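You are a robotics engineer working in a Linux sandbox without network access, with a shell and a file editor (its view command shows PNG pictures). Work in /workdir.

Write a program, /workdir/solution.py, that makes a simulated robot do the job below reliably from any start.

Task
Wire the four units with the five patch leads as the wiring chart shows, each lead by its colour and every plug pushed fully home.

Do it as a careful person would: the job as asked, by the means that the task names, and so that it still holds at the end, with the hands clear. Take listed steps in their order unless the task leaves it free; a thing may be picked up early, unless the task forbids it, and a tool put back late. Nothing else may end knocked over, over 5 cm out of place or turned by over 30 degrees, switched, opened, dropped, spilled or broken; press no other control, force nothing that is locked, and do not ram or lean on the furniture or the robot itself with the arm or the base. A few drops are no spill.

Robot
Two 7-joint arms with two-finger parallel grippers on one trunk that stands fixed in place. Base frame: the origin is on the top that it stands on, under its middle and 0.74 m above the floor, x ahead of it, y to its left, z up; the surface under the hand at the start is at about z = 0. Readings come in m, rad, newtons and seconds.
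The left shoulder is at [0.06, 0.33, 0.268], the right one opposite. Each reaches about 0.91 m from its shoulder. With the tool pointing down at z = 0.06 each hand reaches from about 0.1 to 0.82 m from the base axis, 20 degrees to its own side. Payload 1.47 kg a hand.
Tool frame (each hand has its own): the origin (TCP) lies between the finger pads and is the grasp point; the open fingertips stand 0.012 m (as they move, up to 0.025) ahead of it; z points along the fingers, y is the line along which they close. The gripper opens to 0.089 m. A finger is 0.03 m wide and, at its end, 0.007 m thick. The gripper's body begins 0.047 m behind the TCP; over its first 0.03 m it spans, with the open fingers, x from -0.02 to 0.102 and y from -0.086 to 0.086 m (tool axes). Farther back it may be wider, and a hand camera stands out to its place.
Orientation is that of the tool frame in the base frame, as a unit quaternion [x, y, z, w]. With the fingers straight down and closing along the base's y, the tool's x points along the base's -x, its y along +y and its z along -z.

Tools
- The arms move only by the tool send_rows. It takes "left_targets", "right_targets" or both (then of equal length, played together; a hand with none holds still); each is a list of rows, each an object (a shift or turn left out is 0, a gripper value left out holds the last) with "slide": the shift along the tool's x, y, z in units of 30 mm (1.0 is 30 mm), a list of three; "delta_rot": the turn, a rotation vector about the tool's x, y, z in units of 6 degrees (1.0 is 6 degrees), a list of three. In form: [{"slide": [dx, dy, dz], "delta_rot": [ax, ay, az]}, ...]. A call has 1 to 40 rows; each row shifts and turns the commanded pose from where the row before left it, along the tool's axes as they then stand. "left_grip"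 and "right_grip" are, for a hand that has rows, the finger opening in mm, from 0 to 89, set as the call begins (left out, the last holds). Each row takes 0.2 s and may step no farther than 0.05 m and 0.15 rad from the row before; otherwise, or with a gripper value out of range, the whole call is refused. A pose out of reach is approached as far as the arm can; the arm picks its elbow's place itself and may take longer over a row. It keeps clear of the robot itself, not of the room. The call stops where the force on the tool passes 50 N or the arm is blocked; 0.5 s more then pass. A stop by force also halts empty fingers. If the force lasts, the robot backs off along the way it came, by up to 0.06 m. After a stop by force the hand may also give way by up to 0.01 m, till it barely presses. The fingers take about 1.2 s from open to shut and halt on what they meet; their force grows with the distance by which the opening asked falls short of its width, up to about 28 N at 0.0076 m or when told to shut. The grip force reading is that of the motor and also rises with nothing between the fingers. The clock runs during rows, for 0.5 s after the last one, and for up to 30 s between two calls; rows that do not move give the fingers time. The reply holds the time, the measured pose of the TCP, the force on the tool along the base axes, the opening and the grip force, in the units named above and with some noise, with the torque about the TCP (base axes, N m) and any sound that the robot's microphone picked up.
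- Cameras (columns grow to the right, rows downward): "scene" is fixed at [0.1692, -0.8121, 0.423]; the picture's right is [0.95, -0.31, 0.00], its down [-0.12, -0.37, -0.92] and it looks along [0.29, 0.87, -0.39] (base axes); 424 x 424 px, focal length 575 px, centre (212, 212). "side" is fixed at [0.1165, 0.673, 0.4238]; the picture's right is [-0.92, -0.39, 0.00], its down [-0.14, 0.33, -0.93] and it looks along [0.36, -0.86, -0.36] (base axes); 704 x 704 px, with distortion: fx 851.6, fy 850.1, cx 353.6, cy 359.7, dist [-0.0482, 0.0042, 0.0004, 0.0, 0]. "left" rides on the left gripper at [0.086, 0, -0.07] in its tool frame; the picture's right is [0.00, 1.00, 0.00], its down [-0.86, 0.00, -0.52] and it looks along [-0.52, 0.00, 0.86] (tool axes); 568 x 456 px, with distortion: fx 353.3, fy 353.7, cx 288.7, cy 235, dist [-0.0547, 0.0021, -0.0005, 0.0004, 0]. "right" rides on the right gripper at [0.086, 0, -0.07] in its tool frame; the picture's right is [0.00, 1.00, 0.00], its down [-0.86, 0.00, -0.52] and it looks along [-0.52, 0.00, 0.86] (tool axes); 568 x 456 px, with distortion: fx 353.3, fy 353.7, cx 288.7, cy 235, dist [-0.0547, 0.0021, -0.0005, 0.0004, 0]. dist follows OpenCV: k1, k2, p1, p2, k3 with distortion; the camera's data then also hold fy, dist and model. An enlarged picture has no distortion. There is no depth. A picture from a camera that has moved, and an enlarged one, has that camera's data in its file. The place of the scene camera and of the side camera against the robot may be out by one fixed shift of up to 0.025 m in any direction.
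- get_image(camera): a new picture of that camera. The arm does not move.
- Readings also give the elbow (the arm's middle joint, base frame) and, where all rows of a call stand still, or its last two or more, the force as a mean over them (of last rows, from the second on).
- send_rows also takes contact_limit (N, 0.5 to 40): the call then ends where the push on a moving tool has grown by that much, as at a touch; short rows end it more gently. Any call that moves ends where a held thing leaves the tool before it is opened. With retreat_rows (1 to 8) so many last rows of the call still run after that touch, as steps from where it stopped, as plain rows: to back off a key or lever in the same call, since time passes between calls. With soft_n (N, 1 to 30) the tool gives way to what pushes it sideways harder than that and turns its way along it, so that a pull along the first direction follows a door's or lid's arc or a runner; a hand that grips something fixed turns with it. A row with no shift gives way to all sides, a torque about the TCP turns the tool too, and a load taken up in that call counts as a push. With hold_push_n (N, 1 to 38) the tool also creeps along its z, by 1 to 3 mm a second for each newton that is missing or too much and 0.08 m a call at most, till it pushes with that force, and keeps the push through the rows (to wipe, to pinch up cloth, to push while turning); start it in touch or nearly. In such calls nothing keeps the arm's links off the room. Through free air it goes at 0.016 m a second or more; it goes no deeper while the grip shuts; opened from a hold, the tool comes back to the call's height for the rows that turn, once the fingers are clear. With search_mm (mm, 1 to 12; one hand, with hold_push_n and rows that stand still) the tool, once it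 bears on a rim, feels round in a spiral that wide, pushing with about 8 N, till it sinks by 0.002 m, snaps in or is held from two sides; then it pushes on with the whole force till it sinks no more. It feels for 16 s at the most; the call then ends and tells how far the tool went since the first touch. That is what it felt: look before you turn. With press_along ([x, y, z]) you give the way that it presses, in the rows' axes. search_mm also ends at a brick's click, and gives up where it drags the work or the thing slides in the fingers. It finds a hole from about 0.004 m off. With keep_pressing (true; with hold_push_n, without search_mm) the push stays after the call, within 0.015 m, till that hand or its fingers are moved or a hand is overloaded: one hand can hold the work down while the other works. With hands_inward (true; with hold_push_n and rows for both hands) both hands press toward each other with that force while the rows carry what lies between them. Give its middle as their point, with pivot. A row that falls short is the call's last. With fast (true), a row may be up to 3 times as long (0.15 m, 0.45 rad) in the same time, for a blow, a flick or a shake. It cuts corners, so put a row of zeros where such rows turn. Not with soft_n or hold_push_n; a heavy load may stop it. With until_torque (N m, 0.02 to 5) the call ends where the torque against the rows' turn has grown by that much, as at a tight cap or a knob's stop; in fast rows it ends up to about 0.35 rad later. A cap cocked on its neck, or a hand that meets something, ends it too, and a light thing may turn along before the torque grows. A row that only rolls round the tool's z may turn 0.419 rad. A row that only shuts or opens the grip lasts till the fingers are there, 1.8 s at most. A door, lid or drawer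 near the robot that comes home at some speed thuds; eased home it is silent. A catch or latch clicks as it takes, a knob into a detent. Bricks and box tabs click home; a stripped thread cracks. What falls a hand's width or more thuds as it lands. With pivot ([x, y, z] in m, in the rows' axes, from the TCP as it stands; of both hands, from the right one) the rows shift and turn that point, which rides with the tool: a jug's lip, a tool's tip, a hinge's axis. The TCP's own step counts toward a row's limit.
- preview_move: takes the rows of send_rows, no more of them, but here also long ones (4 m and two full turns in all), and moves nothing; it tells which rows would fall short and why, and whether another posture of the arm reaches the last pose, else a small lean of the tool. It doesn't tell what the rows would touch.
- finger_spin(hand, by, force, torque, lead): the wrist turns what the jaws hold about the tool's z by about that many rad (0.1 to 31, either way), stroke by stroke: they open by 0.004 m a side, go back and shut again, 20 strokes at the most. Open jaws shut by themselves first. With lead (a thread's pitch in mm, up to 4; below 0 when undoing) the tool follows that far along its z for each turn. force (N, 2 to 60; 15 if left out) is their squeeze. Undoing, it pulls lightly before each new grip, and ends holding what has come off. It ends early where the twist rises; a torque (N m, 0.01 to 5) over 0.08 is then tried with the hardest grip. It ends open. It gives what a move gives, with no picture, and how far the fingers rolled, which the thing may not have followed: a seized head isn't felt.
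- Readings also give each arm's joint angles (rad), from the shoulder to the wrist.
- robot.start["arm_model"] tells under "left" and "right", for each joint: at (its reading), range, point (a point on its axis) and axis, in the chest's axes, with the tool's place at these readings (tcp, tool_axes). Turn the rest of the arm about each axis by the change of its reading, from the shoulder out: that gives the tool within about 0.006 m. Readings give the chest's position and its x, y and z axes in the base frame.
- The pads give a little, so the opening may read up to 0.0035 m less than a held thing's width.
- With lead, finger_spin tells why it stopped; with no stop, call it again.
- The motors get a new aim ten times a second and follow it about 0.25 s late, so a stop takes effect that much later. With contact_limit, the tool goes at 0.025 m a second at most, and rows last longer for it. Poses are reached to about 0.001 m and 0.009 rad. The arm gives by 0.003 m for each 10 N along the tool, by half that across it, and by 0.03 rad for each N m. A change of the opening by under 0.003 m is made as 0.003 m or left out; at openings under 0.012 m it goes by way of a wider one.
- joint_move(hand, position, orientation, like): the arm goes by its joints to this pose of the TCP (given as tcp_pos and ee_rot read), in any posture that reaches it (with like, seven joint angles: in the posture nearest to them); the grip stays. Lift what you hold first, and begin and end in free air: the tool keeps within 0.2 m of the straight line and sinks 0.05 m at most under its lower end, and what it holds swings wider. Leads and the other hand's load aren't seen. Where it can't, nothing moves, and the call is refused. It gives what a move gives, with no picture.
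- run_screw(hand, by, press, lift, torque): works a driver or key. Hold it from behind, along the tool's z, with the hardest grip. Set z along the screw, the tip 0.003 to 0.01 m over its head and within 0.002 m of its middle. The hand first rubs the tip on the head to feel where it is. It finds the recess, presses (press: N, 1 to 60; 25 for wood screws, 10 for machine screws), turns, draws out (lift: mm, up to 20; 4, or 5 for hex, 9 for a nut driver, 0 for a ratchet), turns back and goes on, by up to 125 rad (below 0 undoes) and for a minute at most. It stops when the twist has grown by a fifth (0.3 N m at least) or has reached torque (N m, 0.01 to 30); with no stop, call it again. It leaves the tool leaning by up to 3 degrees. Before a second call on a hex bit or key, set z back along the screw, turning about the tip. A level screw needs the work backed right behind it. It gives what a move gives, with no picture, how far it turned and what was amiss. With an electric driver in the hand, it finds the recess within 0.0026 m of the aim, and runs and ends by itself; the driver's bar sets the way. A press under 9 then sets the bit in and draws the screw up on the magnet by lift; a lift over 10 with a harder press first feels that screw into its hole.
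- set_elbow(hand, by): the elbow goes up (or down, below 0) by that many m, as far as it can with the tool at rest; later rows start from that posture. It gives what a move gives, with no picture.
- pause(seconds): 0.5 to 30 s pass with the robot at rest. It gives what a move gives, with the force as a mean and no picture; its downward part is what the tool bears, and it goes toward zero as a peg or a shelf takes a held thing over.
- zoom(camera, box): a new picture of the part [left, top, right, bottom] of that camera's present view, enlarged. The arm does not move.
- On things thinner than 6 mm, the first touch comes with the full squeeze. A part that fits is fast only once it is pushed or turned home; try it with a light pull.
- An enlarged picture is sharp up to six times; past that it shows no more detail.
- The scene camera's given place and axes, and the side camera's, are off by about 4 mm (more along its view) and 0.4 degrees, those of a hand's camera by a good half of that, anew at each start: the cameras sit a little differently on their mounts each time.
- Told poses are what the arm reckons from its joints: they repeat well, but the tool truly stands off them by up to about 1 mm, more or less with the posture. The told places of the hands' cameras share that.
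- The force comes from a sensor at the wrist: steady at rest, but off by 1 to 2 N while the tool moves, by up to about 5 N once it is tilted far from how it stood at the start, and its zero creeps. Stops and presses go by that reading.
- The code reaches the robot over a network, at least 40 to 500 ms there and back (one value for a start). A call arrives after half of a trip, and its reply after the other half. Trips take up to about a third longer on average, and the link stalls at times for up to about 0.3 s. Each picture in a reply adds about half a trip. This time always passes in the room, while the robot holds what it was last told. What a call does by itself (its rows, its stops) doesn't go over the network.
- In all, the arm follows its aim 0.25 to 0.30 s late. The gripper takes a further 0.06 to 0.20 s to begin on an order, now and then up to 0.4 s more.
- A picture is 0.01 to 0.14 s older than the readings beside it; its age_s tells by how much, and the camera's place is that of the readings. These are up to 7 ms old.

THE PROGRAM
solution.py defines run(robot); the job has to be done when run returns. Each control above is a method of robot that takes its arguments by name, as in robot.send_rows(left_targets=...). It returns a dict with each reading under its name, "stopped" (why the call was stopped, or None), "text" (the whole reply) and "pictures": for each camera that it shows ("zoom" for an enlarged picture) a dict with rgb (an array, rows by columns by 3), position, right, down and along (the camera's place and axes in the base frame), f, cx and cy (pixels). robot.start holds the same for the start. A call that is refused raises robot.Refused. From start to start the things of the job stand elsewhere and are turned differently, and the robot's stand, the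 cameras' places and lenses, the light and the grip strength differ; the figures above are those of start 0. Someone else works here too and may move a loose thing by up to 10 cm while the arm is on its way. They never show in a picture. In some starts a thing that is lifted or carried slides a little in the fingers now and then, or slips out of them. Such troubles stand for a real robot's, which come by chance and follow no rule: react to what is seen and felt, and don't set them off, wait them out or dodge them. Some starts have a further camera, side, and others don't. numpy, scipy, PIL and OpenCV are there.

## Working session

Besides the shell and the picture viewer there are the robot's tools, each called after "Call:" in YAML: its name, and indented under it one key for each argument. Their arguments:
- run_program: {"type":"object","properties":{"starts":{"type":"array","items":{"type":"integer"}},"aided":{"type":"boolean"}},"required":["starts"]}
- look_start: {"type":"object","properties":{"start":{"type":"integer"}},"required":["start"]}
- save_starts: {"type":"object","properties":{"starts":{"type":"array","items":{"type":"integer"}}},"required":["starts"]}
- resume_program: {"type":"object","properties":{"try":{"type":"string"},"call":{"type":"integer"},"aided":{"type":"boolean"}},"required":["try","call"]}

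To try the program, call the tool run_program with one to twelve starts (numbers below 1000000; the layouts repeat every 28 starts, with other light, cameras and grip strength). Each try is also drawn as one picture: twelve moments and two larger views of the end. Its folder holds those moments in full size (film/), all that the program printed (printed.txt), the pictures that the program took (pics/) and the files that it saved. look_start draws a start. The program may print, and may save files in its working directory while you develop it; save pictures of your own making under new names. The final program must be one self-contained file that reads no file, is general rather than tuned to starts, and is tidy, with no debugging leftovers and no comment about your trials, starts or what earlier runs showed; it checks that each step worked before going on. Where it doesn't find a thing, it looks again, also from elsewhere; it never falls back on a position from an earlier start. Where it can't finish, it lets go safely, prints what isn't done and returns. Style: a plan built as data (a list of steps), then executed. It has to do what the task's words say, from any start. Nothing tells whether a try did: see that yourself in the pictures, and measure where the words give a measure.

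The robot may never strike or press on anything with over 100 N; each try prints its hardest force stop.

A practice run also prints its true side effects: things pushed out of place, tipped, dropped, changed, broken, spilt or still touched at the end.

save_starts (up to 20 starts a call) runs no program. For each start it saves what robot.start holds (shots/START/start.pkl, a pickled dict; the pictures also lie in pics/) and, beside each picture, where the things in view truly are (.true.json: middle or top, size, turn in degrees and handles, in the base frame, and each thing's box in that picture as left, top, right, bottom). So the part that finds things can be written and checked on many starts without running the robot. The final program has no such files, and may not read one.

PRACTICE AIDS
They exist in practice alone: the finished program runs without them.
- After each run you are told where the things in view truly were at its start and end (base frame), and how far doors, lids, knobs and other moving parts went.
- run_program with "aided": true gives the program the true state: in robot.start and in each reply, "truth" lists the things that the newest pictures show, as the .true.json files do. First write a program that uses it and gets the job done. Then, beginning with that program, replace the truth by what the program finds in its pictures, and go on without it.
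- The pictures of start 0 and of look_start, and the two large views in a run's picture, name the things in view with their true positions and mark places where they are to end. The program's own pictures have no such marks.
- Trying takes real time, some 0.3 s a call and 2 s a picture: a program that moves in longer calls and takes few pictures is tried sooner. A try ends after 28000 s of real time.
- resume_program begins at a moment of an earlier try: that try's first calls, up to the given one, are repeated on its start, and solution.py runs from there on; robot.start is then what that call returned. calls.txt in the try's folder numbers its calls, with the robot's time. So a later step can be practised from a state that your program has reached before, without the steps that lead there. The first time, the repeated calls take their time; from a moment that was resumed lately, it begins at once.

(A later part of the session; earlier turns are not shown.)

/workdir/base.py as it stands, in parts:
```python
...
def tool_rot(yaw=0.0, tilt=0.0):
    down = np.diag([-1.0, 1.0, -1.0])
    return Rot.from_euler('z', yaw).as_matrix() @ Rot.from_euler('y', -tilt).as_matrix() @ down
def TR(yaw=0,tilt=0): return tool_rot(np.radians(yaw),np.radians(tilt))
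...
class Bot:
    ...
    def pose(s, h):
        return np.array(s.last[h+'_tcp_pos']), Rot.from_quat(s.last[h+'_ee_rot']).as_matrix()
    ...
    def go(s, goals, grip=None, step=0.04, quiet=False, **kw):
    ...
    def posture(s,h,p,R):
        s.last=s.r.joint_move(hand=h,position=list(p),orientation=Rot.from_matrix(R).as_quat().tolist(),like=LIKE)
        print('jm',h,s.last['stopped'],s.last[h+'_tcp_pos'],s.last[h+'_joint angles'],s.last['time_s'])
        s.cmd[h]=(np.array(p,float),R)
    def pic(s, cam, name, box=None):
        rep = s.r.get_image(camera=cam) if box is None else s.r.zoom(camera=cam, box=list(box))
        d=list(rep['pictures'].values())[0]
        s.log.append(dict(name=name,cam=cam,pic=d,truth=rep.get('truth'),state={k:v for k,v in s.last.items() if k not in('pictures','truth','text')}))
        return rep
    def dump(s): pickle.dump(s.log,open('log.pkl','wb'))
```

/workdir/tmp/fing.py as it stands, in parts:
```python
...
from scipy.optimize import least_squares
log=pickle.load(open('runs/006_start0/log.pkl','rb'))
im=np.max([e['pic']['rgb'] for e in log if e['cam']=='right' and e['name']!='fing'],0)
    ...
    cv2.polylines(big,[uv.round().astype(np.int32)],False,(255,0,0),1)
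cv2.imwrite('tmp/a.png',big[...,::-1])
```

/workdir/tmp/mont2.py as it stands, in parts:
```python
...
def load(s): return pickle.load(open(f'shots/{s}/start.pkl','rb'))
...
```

```bash
cd /workdir; sed -i 's/^LIKE=.*/LIKE=[-1.8,1.45,2.3,2.6,-0.85,1.8,-2.15]/' base.py; cat base.py > solution.py; cat >> solution.py <<'E'

SY=[0.173,0.108,0.064,0.021,-0.044,-0.088,-0.131,-0.196,-0.240,-0.283]
COL='orange orange green yellow green blue red yellow blue red'.split()
def run(robot):
    b = Bot(robot)
    PARK={'left':([0.30,0.30,0.25],TR()),'right':([0.30,-0.30,0.25],TR())}
    b.go(PARK,quiet=True)
    for h in PARK: b.posture(h,*PARK[h])
    def plugs():
        out={}
        for c in ('scene','side'):
            for t in b.pic(c,'fixed')['truth']:
                if 'plug' in t['name']: out[tuple(t['centre'])]=t
        return list(out.values())
    def brief(r): 
        h=H[0]
        print('   ',r['stopped'],r[h+'_tcp_pos'],r[h+'_ee_rot'],r[h+'_ft_force'],r.get(h+'_mean force'),r[h+'_width'],r.get('heard'),[v for k,v in r.items() if 'went' in k],r['time_s'])
    H=['left']
    for i,side in ((6,1),(9,-1),(0,1),(1,-1),(2,1),(4,-1),(5,1),(8,-1),(3,-1),(7,1)):
        P=[t for t in plugs() if t['name'].startswith(COL[i]) and t['centre'][2]<0.025]
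        t=max(P,key=lambda t:side*t['centre'][1]); print(i,t)
        yaw=np.radians(t['yaw']+90); d=np.array([np.cos(yaw),np.sin(yaw),0])
        h=H[0]='left' if t['centre'][1]+SY[i]>-0.05 else 'right'
        g=np.array(t['centre'])*[1,1,0]-0.0085*d
        R=tool_rot(yaw)
        b.go({h:(g+[0,0,0.11]+0.06*d,tool_rot(yaw,-0.15))},grip=89,quiet=True)
        b.pic(h,'over')
        b.go({h:(g+[0,0,0.075],R)},grip=24,quiet=True)
        b.pic(h,'hover')
        b.go({h:(g+[0,0,0.0292],R)},step=0.015)
        b.last=robot.send_rows(**{h+'_targets':[{}],h+'_grip':0}); brief(b.last)
        b.pic(h,'shut',[214,235,364,385])
        b.go({h:(g+[0,0,0.09],R)},step=0.015,quiet=True)
        b.go({h:([0.40,SY[i],0.09],TR())},step=0.02,quiet=True)
        z=0.0292+0.029
        b.go({h:([0.4595-0.032-0.008,SY[i],z],TR())},step=0.015)
        b.last=robot.pause(seconds=0.5); brief(b.last)
        b.pic(h,'pre',[204,250,374,420])
        b.go({h:([0.4595-0.018+0.004,SY[i],z],TR())},step=0.001,contact_limit=5,quiet=True); brief(b.last)
        if b.last[h+'_tcp_pos'][0]<0.4595-0.032+0.003:
            b.last=robot.send_rows(**{h+'_targets':[{}]*5}, hold_push_n=20, search_mm=4, press_along=[-1,0,0]); brief(b.last)
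        else:
            for f in (10,15,20):
                b.last=robot.send_rows(**{h+'_targets':[{}]*8}, hold_push_n=f, press_along=[-1,0,0]); brief(b.last)
        b.cmd[h]=b.pose(h)
        b.pic(h,'in',[204,250,374,420])
        b.last=robot.send_rows(**{h+'_targets':[{}],h+'_grip':24})
        b.go({h:(b.cmd[h][0]+[0,0,0.05],TR())},step=0.015,quiet=True)
        b.go({h:PARK[h]},quiet=True)
    plugs()
    b.dump()
E
```

```text
(no output)
```

Call:
run_program:
  starts: [0]
  aided: true

```text
start 0: the program ran to its end; ended at 324 s after 221 calls; force stops 2, the hardest at 54 N; side effects: none; picture: runs/007_start0/film.png
truly, at the start (base frame, m): orange patch lead middle [0.298, 0.093, 0.003]; orange patch plug middle [0.419, 0.118, 0.007], turned -104.0 degrees; orange patch plug middle [0.403, 0.054, 0.007], turned -104.0 degrees; green patch lead middle [0.254, -0.092, 0.003]; green patch plug middle [0.368, -0.124, 0.007], turned -122.0 degrees; green patch plug middle [0.333, -0.18, 0.007], turned -122.0 degrees; yellow patch lead middle [0.238, 0.158, 0.003]; yellow patch plug middle [0.349, 0.201, 0.007], turned -85.0 degrees; yellow patch plug middle [0.355, 0.135, 0.007], turned -85.0 degrees; blue patch lead middle [0.27, -0.319, 0.003]; blue patch plug middle [0.374, -0.262, 0.007], turned -77.0 degrees; blue patch plug middle [0.389, -0.326, 0.007], turned -77.0 degrees; red patch lead middle [0.318, -0.121, 0.009]; red patch plug middle [0.409, -0.046, 0.007], turned -67.0 degrees; red patch plug middle [0.434, -0.107, 0.007], turned -67.0 degrees; wiring chart middle [0.647, -0.05, 0.148], turned -90.0 degrees
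truly, at the end (base frame, m): orange patch lead middle [0.355, 0.093, 0.025]; orange patch plug middle [0.445, 0.178, 0.036], turned -88.0 degrees; orange patch plug middle [0.45, 0.108, 0.036], turned -90.0 degrees; green patch lead middle [0.309, -0.014, 0.008]; green patch plug middle [0.443, 0.064, 0.035], turned -89.0 degrees; green patch plug middle [0.338, -0.177, 0.007], turned -155.0 degrees; yellow patch lead middle [0.31, 0.073, 0.012]; yellow patch plug middle [0.361, 0.204, 0.007], turned -43.0 degrees; yellow patch plug middle [0.45, 0.02, 0.036], turned -90.0 degrees; blue patch lead middle [0.327, -0.187, 0.013]; blue patch plug middle [0.426, -0.094, 0.007], turned -64.0 degrees; blue patch plug middle [0.445, -0.24, 0.036], turned -90.0 degrees; red patch lead middle [0.336, -0.221, 0.005]; red patch plug middle [0.439, -0.264, 0.007], turned -121.0 degrees; red patch plug middle [0.412, -0.157, 0.009], turned -44.0 degrees; brass thumb nut middle [0.297, 0.379, 0.009], turned -90.0 degrees
e commanded pose now lies on the row's line, as far along as the tool got w 0.014 t 274.1 [-0.49  0.92  1.32  2.1  -1.07  1.08 -1.74]
    stopped in row 16 (left hand): the force on the tool changed by as much as was asked; the commanded pose now lies on the row's line, as far along as the tool got [0.4308, 0.0205, 0.0585] [0.001, 1.0, 0.0, -0.002] [-1.0, -2.5, -0.5] None 0.014 None [] 274.1
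    None [0.4363, 0.0203, 0.0587] [0.003, 1.0, 0.0, -0.004] [-9.6, -0.3, 3.6] [-7.02, -0.57, 2.72] 0.014 None [] 276.4
    None [0.4414, 0.0199, 0.0586] [0.002, 1.0, 0.001, -0.005] [-13.0, 2.1, 6.0] [-11.92, 1.19, 4.91] 0.014 snap [] 278.7
    None [0.4417, 0.0197, 0.0585] [0.002, 1.0, 0.002, -0.009] [-19.0, 4.5, 8.1] [-19.14, 4.68, 7.88] 0.014 None [] 281.0
7 {'name': 'yellow patch plug', 'centre': [0.359, 0.205, 0.007], 'size': [0.014, 0.014, 0.047], 'yaw': -44.0, 'tilt': 90, 'foot_top_z': [0.0, 0.014]}
go left [0.3531 0.1989 0.0292] err [10.7 -0.6  8.8] [ 0.24 -0.27 -0.1 ] None w 0.0257 t 293.5 [-1.27  0.81  1.56  2.65 -1.16  0.92 -1.11]
    stopped in row 1 (left hand): the force on the tool passed its limit at 54 N (the readings are from after the stop); the commanded pose is now the measured one [0.3606, 0.2021, 0.0392] [-0.391, 0.92, 0.007, -0.001] [-0.4, 1.1, 6.1] [-10.35, 8.52, 37.73] 0.007 None [] 294.8
go left [ 0.4195 -0.196   0.0582] err [7.4 2.3 3.5] [1.03 0.23 0.11] None w 0.0129 t 302.9 [ 0.29  1.14  1.13  1.34 -1.03  1.3  -1.69]
    None [0.4271, -0.1934, 0.0617] [-0.002, 1.0, 0.009, -0.002] [-0.2, 0.0, -0.1] [-0.19, 0.06, -0.22] 0.0129 None [] 304.1
go left [ 0.4455 -0.196   0.0582] err [0.  2.2 2.9] [1.03 0.23 0.23] stopped in row 23 (left hand): the force on the tool changed by as much as was asked; the commanded pose now lies on the row's line, as far along as the tool got w 0.0129 t 309.9 [ 0.3   1.16  1.11  1.27 -1.02  1.31 -1.74]
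    stopped in row 23 (left hand): the force on the tool changed by as much as was asked; the commanded pose now lies on the row's line, as far along as the tool got [0.4455, -0.1938, 0.0611] [-0.002, 1.0, 0.009, -0.002] [-0.5, 0.0, -0.1] None 0.0129 None [] 309.9
    None [0.4455, -0.194, 0.0612] [0.0, 1.0, 0.01, -0.004] [-10.7, 4.6, 2.5] [-9.46, 4.08, 2.2] 0.0133 None [] 312.2
    None [0.4455, -0.1941, 0.0612] [0.0, 1.0, 0.011, -0.004] [-14.3, 8.6, 4.0] [-14.47, 7.82, 3.92] 0.0133 None [] 314.5
    None [0.4456, -0.1941, 0.0612] [0.001, 1.0, 0.011, -0.006] [-19.3, 11.6, 6.0] [-19.39, 11.22, 5.6] 0.0137 None [] 316.8
```

```bash
cd /workdir; sed -e "s/; the commanded pose now lies on the row's line, as far along as the tool got//" -e "s/: the force on the tool changed by as much as was asked/ LIMIT/" -e "s/'size.*'yaw'/yaw/" -e "s/, 'foot.*//" -e 's/ \[[- 0-9.]*\]$//' runs/007_start0/printed.txt | cut -c1-200 | head -96
```

```text
jm left None [0.3002, 0.3005, 0.2503] [-1.689, 1.414, 2.396, 2.562, -0.763, 1.84, -2.084] 6.2
jm right None [0.2996, -0.3003, 0.2504] [-1.695, 1.412, 2.402, 2.566, -0.761, 1.834, -2.082] 10.8
6 {'name': 'red patch plug', 'centre': [0.409, -0.046, 0.007], yaw: -67.0, 'tilt': 90
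go right [ 0.4012 -0.0493  0.0292] err [-0.1  0.5  0.4] [-0.14  0.09  0.07] None w 0.0238 t 17.0
    None [0.4012, -0.049, 0.0296] [-0.2, 0.98, -0.001, -0.001] [-0.2, -0.2, 0.0] [-0.21, -0.12, 0.0] 0.014 None [] 18.5
go right [ 0.4195 -0.131   0.0582] err [-0.3 -0.2 -0.2] [0.11 0.11 0.  ] None w 0.014 t 23.6
    None [0.4192, -0.1313, 0.0583] [0.0, 1.0, 0.001, -0.001] [-0.1, 0.0, -0.1] [-0.16, 0.04, -0.02] 0.014 None [] 24.8
go right [ 0.4455 -0.131   0.0582] err [-15.   -0.3  -1.5] [-0.11  0.34  0.11] stopped in row 16 (right hand) LIMIT w 0.014 t 28.9
    stopped in row 16 (right hand) LIMIT [0.4305, -0.1313, 0.0567] [-0.001, 1.0, -0.001, -0.003] [-0.4, 0.5, -2.5] None 0.014 None [] 28.9
    None [0.4316, -0.1311, 0.0566] [-0.001, 1.0, -0.002, -0.008] [-10.8, -2.7, -0.8] [-9.44, -2.39, -1.28] 0.014 None [] 31.2
    None [0.4319, -0.131, 0.0567] [-0.001, 1.0, -0.003, -0.009] [-13.9, -4.4, 0.6] [-14.65, -4.1, 0.88] 0.014 None [] 33.5
    None [0.4325, -0.1313, 0.0569] [-0.002, 1.0, -0.004, -0.012] [-20.0, -5.8, 2.8] [-19.08, -4.99, 2.47] 0.014 None [] 35.8
9 {'name': 'red patch plug', 'centre': [0.435, -0.129, 0.009], yaw: -98.0, 'tilt': 80
go right [ 0.4266 -0.1278  0.0292] err [10.3  4.7  8.3] [ 1.28 -1.47 -0.03] None w 0.0261 t 48.2
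    None [0.4372, -0.1257, 0.0391] [0.067, 0.998, 0.007, 0.011] [-3.6, -5.6, 20.8] [-3.39, -3.45, 19.13] 0.0144 None [] 49.9
go right [ 0.4195 -0.283   0.0582] err [ 9.5  0.6 -0.3] [ 0.46 -1.49 -0.34] None w 0.0144 t 55.5
    None [0.4288, -0.2824, 0.0582] [0.002, 1.0, 0.004, 0.013] [0.0, 0.1, -0.2] [-0.01, 0.14, -0.27] 0.0144 None [] 56.6
go right [ 0.4455 -0.283   0.0582] err [-7.3  0.6 -0.1] [ 0.34 -1.15 -0.34] stopped in row 14 (right hand) LIMIT w 0.0144 t 60.4
    stopped in row 14 (right hand) LIMIT [0.4382, -0.2824, 0.0581] [0.003, 1.0, 0.003, 0.01] [-0.9, -0.1, -0.3] None 0.0144 None [] 60.4
    None [0.4387, -0.2821, 0.058] [0.002, 1.0, 0.004, 0.005] [-9.3, -1.0, 1.1] [-9.2, -0.94, 1.48] 0.0144 None [] 62.7
    None [0.4392, -0.2818, 0.0579] [0.001, 1.0, 0.004, 0.001] [-15.4, -1.2, 3.3] [-14.63, -1.82, 3.21] 0.0144 None [] 65.0
    None [0.4394, -0.2815, 0.0578] [0.001, 1.0, 0.003, -0.002] [-20.0, -2.4, 5.2] [-19.57, -2.54, 5.21] 0.0144 None [] 67.3
0 {'name': 'orange patch plug', 'centre': [0.419, 0.118, 0.007], yaw: -104.0, 'tilt': 90
go left [0.4108 0.1201 0.0292] err [-1.3 -0.3  0.2] [-0.23  0.03  0.11] None w 0.0238 t 79.7
    None [0.4096, 0.1198, 0.0296] [0.121, 0.993, -0.002, 0.0] [0.2, 0.1, -0.2] [0.04, 0.13, -0.09] 0.014 None [] 81.2
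go left [0.4195 0.173  0.0582] err [-0.1  0.2  0.2] [-0.11  0.23  0.23] None w 0.014 t 85.8
    None [0.4193, 0.1733, 0.0587] [-0.002, 1.0, -0.001, -0.002] [-0.2, 0.1, -0.1] [-0.08, 0.05, -0.38] 0.014 None [] 87.0
go left [0.4455 0.173  0.0582] err [-18.1  -0.4  -0.4] [-0.11  0.57  0.  ] stopped in row 13 (left hand) LIMIT w 0.014 t 90.6
    stopped in row 13 (left hand) LIMIT [0.4274, 0.1726, 0.0578] [0.0, 1.0, -0.001, -0.005] [-0.6, 0.2, 0.0] None 0.014 None [] 90.6
    stopped in row 5 (left hand): it sank and bears again, or is held from two sides; the commanded pose is now the measured one [0.438, 0.1781, 0.06] [-0.004, 1.0, 0.003, -0.027] [-1.1, 0.2, -0.5] [-
1 {'name': 'orange patch plug', 'centre': [0.405, 0.055, 0.007], yaw: -117.0, 'tilt': 90
go left [0.3974 0.0589 0.0292] err [ 0.1 -0.4  0. ] [0.   0.   0.04] None w 0.0242 t 111.1
    None [0.3976, 0.0588, 0.0293] [0.233, 0.973, 0.0, 0.0] [-0.1, 0.4, 0.1] [-0.09, 0.23, 0.01] 0.014 None [] 112.4
go left [0.4195 0.108  0.0582] err [ 0.4 -0.8 -0.5] [0.   0.23 0.  ] None w 0.014 t 117.2
    None [0.4196, 0.1073, 0.058] [0.0, 1.0, 0.0, -0.001] [-0.2, 0.2, -0.5] [0.07, 0.11, -0.35] 0.014 None [] 118.4
go left [0.4455 0.108  0.0582] err [-15.4   0.3   0.2] [0.11 0.23 0.  ] stopped in row 13 (left hand) LIMIT w 0.014 t 122.0
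    stopped in row 13 (left hand) LIMIT [0.4301, 0.1083, 0.0584] [0.0, 1.0, 0.001, -0.002] [-1.0, 1.0, 0.1] None 0.014 None [] 122.0
    stopped in row 5 (left hand): it sank and bears again, or is held from two sides; the commanded pose is now the measured one [0.4428, 0.1076, 0.0592] [0.0, 1.0, 0.009, -0.022] [-1.6, 0.9, -0.3] [-
2 {'name': 'green patch plug', 'centre': [0.368, -0.124, 0.007], yaw: -122.0, 'tilt': 90
go right [ 0.3608 -0.1195  0.0292] err [10.5 -1.8 -2.4] [-0.14 -1.75  0.06] None w 0.0238 t 137.0
    None [0.3713, -0.1212, 0.027] [0.275, 0.961, 0.003, 0.015] [0.0, 0.2, 0.1] [-0.14, 0.12, 0.15] 0.014 None [] 138.3
go right [0.4195 0.064  0.0582] err [ 9.2 -1.3  0. ] [-0.23 -1.6   0.23] None w 0.014 t 144.4
    None [0.4289, 0.0625, 0.0579] [-0.002, 1.0, -0.002, 0.014] [0.0, 0.2, 0.2] [-0.13, 0.15, 0.28] 0.014 None [] 145.6
go right [0.4455 0.064  0.0582] err [-8.6 -1.   0. ] [-0.23 -1.49  0.23] stopped in row 13 (right hand) LIMIT w 0.014 t 149.3
    stopped in row 13 (right hand) LIMIT [0.4369, 0.063, 0.0582] [-0.002, 1.0, -0.002, 0.013] [-1.5, 0.5, -0.3] None 0.014 None [] 149.3
    None [0.4435, 0.064, 0.0565] [-0.004, 1.0, -0.001, 0.01] [-5.7, 3.5, -3.1] [-5.57, 2.42, -1.96] 0.014 None [] 151.6
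    None [0.4437, 0.0642, 0.0566] [-0.003, 1.0, -0.003, 0.005] [-15.3, -1.1, -0.7] [-14.05, -0.19, -1.16] 0.014 None [] 153.9
    None [0.4438, 0.0642, 0.0566] [-0.004, 1.0, -0.003, 0.003] [-19.3, -1.6, 0.1] [-19.12, -1.92, 0.26] 0.014 None [] 156.2
4 {'name': 'green patch plug', 'centre': [0.337, -0.177, 0.007], yaw: -153.0, 'tilt': 90
go right [ 0.3331 -0.1694  0.0292] err [13.3  0.6  9.1] [-0.39  0.24 -0.5 ] None w 0.0273 t 170.4
    stopped in row 1 (right hand): the force on the tool passed its limit at 54 N (the readings are from after the stop); the commanded pose is now the measured one [0.3447, -0.1698, 0.0386] [0.525, 0
go right [ 0.4195 -0.044   0.0582] err [13.   0.   6.9] [-0.8   0.46 -0.46] None w 0.0261 t 177.5
    None [0.4327, -0.0443, 0.0652] [0.004, 1.0, -0.007, -0.004] [-0.1, 0.1, 0.4] [-0.22, 0.19, 0.33] 0.0261 None [] 178.6
go right [ 0.4455 -0.044   0.0582] err [-1.3 -0.3  6.7] [-0.8   0.46 -0.46] stopped in row 16 (right hand) LIMIT w 0.0257 t 182.7
    stopped in row 16 (right hand) LIMIT [0.4442, -0.0443, 0.0649] [0.004, 1.0, -0.007, -0.004] [-0.9, 0.1, 0.6] None 0.0257 None [] 182.7
    None [0.4442, -0.0439, 0.0648] [0.001, 1.0, -0.007, -0.006] [-10.2, -2.0, 3.5] [-9.35, -2.19, 3.47] 0.0254 None [] 185.0
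    None [0.4443, -0.0437, 0.0647] [0.001, 1.0, -0.009, -0.007] [-15.0, -4.5, 5.8] [-14.65, -4.29, 5.67] 0.0257 None [] 187.3
    None [0.4443, -0.0437, 0.0647] [0.0, 1.0, -0.009, -0.009] [-20.3, -4.8, 7.4] [-19.57, -4.75, 7.3] 0.0257 None [] 189.6
5 {'name': 'blue patch plug', 'centre': [0.374, -0.262, 0.007], yaw: -77.0, 'tilt': 90
go right [ 0.3657 -0.2639  0.0292] err [8.5 0.6 0.4] [ 0.41 -0.53 -0.26] None w 0.025 t 201.1
    None [0.3745, -0.2633, 0.0295] [-0.112, 0.994, 0.006, 0.004] [-1.6, 1.2, 6.8] [-1.99, 1.23, 7.28] 0.014 None [] 202.5
go right [ 0.4195 -0.088   0.0582] err [ 9.8 -1.  -0.5] [ 0.34 -0.46 -0.11] None w 0.014 t 208.3
    None [0.4293, -0.0891, 0.0581] [0.001, 1.0, 0.003, 0.004] [-0.6, 0.2, 0.2] [-0.52, 0.19, 0.1] 0.014 None [] 209.5
go right [ 0.4455 -0.088   0.0582] err [-7.8 -0.6 -0.2] [ 0.23 -0.23  0.11] stopped in row 12 (right hand) LIMIT w 0.014 t 213.0
    stopped in row 12 (right hand) LIMIT [0.4377, -0.0886, 0.058] [-0.001, 1.0, 0.002, 0.002] [-1.0, 0.5, -0.3] None 0.014 None [] 213.0
    None [0.4378, -0.0884, 0.0577] [0.001, 1.0, 0.0, 0.001] [-9.9, -0.5, 1.0] [-9.0, -0.34, 1.07] 0.014 None [] 215.3
    None [0.4379, -0.0883, 0.0577] [0.0, 1.0, -0.001, -0.002] [-16.2, -2.5, 3.5] [-14.69, -2.39, 3.07] 0.014 None [] 217.6
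    None [0.438, -0.0881, 0.0576] [0.0, 1.0, -0.002, -0.003] [-20.2, -3.7, 5.0] [-19.46, -3.53, 4.77] 0.014 None [] 219.9
8 {'name': 'blue patch plug', 'centre': [0.381, -0.319, 0.007], yaw: -125.0, 'tilt': 90
go right [ 0.374  -0.3141  0.0292] err [ 8.7 -0.1 -2.4] [ 0.59 -0.79 -0.38] None w 0.0238 t 231.7
    None [0.3828, -0.3141, 0.0264] [0.304, 0.953, 0.007, 0.006] [-0.5, 0.4, 0.5] [-0.6, 0.38, 0.53] 0.014 None [] 233.2
go right [ 0.4195 -0.24    0.0582] err [ 8.9 -0.7 -1.4] [ 0.57 -1.15 -0.46] None w 0.014 t 238.5
    None [0.4282, -0.2407, 0.0569] [0.004, 1.0, 0.005, 0.01] [-0.7, 0.2, 0.3] [-0.66, 0.23, 0.32] 0.014 None [] 239.7
go right [ 0.4455 -0.24    0.0582] err [-9.9  0.1 -1.8] [ 0.69 -0.69 -0.34] stopped in row 11 (right hand) LIMIT w 0.014 t 242.9
    stopped in row 11 (right hand) LIMIT [0.4356, -0.2399, 0.0564] [0.003, 1.0, 0.006, 0.006] [-0.9, 0.9, -0.3] None 0.014 None [] 242.9
    None [0.4433, -0.2396, 0.0557] [0.0, 1.0, 0.006, 0.001] [-7.9, 2.5, -1.6] [-5.41, 2.15, -2.29] 0.014 None [] 245.2
    None [0.4447, -0.2394, 0.0554] [0.0, 1.0, 0.005, -0.002] [-16.1, 0.5, 1.8] [-14.19, 0.55, 1.18] 0.014 None [] 247.6
    None [0.4447, -0.2394, 0.0554] [0.0, 1.0, 0.005, -0.002] [-19.7, -1.7, 3.4] [-19.8, -1.61, 3.49] 0.014 None [] 249.9
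3 {'name': 'yellow patch plug', 'centre': [0.355, 0.135, 0.007], yaw: -85.0, 'tilt': 90
go left [0.3465 0.1343 0.0292] err [-0.4  0.7  0. ] [ 0.12 -0.11 -0.19] None w 0.0242 t 261.7
    None [0.3459, 0.1354, 0.0293] [-0.042, 0.999, 0.0, 0.001] [-0.4, -0.1, -0.1] [-0.03, -0.16, 0.17] 0.014 None [] 263.2
go left [0.4195 0.021  0.0582] err [-0.7  0.1 -0.3] [0.   0.23 0.  ] None w 0.014 t 268.6
    None [0.4187, 0.0214, 0.0581] [0.0, 1.0, 0.001, -0.002] [0.0, 0.0, -0.4] [-0.06, 0.04, -0.29] 0.014 None [] 269.8
go left [0.4455 0.021  0.0582] err [-14.7  -0.5   0.3] [ 0.    0.23 -0.11] stopped in row 16 (left hand) LIMIT w 0.014 t 274.1
    stopped in row 16 (left hand) LIMIT [0.4308, 0.0205, 0.0585] [0.001, 1.0, 0.0, -0.002] [-1.0, -2.5, -0.5] None 0.014 None [] 274.1
    None [0.4363, 0.0203, 0.0587] [0.003, 1.0, 0.0, -0.004] [-9.6, -0.3, 3.6] [-7.02, -0.57, 2.72] 0.014 None [] 276.4
    None [0.4414, 0.0199, 0.0586] [0.002, 1.0, 0.001, -0.005] [-13.0, 2.1, 6.0] [-11.92, 1.19, 4.91] 0.014 snap [] 278.7
    None [0.4417, 0.0197, 0.0585] [0.002, 1.0, 0.002, -0.009] [-19.0, 4.5, 8.1] [-19.14, 4.68, 7.88] 0.014 None [] 281.0
7 {'name': 'yellow patch plug', 'centre': [0.359, 0.205, 0.007], yaw: -44.0, 'tilt': 90
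go left [0.3531 0.1989 0.0292] err [10.7 -0.6  8.8] [ 0.24 -0.27 -0.1 ] None w 0.0257 t 293.5
    stopped in row 1 (left hand): the force on the tool passed its limit at 54 N (the readings are from after the stop); the commanded pose is now the measured one [0.3606, 0.2021, 0.0392] [-0.391, 0.
go left [ 0.4195 -0.196   0.0582] err [7.4 2.3 3.5] [1.03 0.23 0.11] None w 0.0129 t 302.9
    None [0.4271, -0.1934, 0.0617] [-0.002, 1.0, 0.009, -0.002] [-0.2, 0.0, -0.1] [-0.19, 0.06, -0.22] 0.0129 None [] 304.1
go left [ 0.4455 -0.196   0.0582] err [0.  2.2 2.9] [1.03 0.23 0.23] stopped in row 23 (left hand) LIMIT w 0.0129 t 309.9
    stopped in row 23 (left hand) LIMIT [0.4455, -0.1938, 0.0611] [-0.002, 1.0, 0.009, -0.002] [-0.5, 0.0, -0.1] None 0.0129 None [] 309.9
    None [0.4455, -0.194, 0.0612] [0.0, 1.0, 0.01, -0.004] [-10.7, 4.6, 2.5] [-9.46, 4.08, 2.2] 0.0133 None [] 312.2
```

View /workdir/runs/007_start0/film.png

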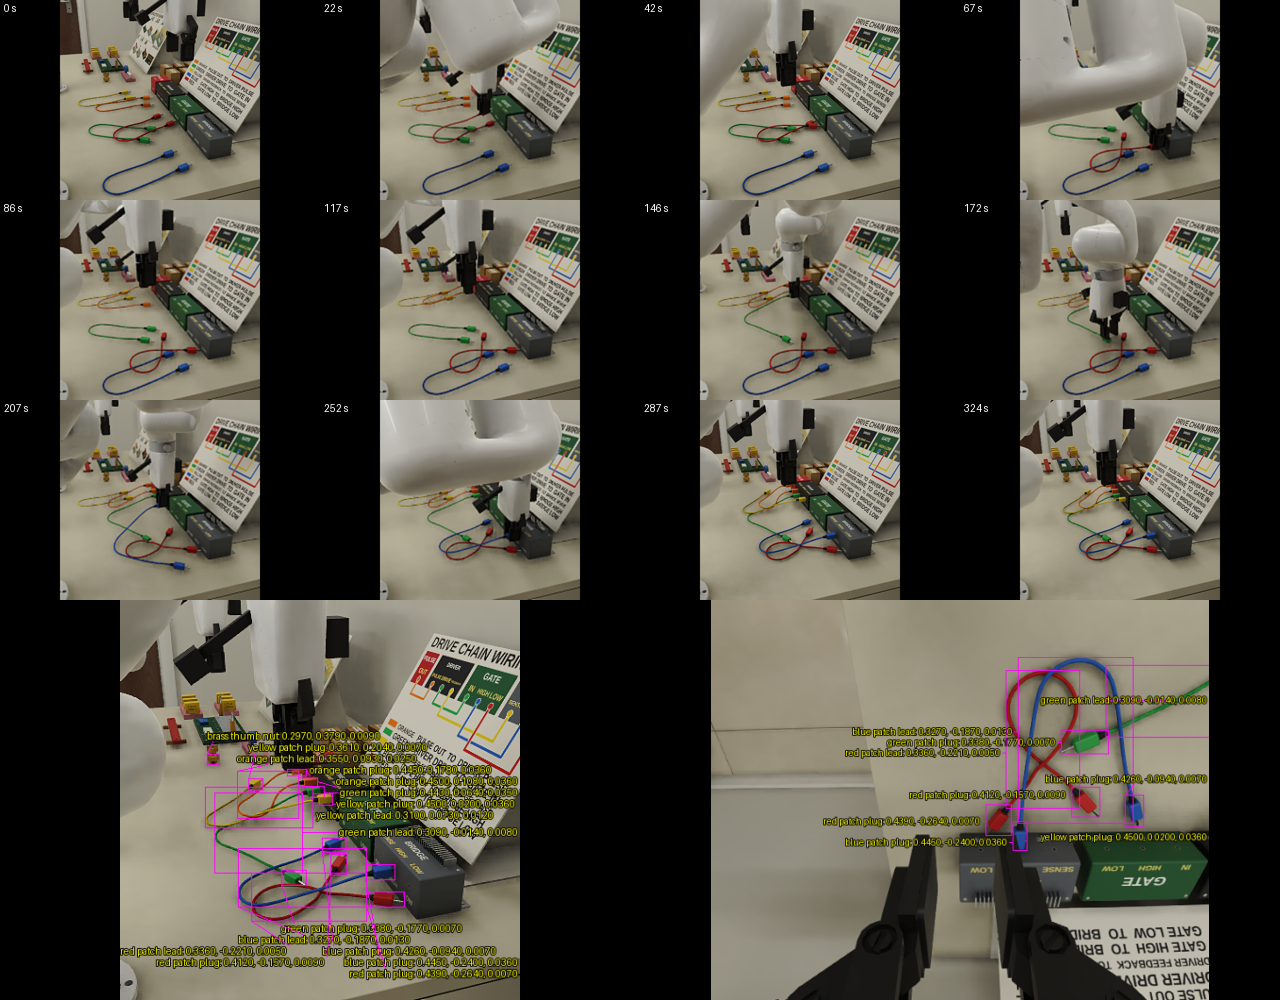

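```bash
cd /workdir; grep -E "sank" runs/007_start0/printed.txt | cut -c100-300; cat > tmp/show.py <<'E'
import sys,pickle,cv2,numpy as np
log=pickle.load(open(sys.argv[1]+'/log.pkl','rb')); names=sys.argv[2].split(','); cols=int(sys.argv[3]); sc=float(sys.argv[4])
lo,hi=(int(sys.argv[5]),int(sys.argv[6])) if len(sys.argv)>5 else (0,10**6)
ims=[]
for i,e in enumerate(log):
    if (e['name'] in names or names==['all']) and lo<=i<=hi:
        im=cv2.resize(e['pic']['rgb'][...,::-1],None,fx=sc,fy=sc,interpolation=cv2.INTER_AREA).copy(); cv2.putText(im,f"{i} {e['name']}",(3,14),0,0.5,(255,0,255),1); ims.append(im)
H=max(i.shape[0] for i in ims); W=max(i.shape[1] for i in ims)
M=np.zeros(((len(ims)+cols-1)//cols*H,cols*W,3),np.uint8)
for k,i in enumerate(ims): M[k//cols*H:k//cols*H+i.shape[0],k%cols*W:k%cols*W+i.shape[1]]=i
cv2.imwrite('tmp/a.png',M)
E
python3 tmp/show.py runs/007_start0 pre,in 4 0.75 0 42
```

```text
 pose is now the measured one [0.438, 0.1781, 0.06] [-0.004, 1.0, 0.003, -0.027] [-1.1, 0.2, -0.5] [-8.05, 0.6, 0.07] 0.014 None [[0.0108, 0.0054, 0.0019]] 99.3
 pose is now the measured one [0.4428, 0.1076, 0.0592] [0.0, 1.0, 0.009, -0.022] [-1.6, 0.9, -0.3] [-9.2, 1.9, 1.6] 0.014 snap [[0.0112, -0.0002, 0.0008]] 125.5
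```

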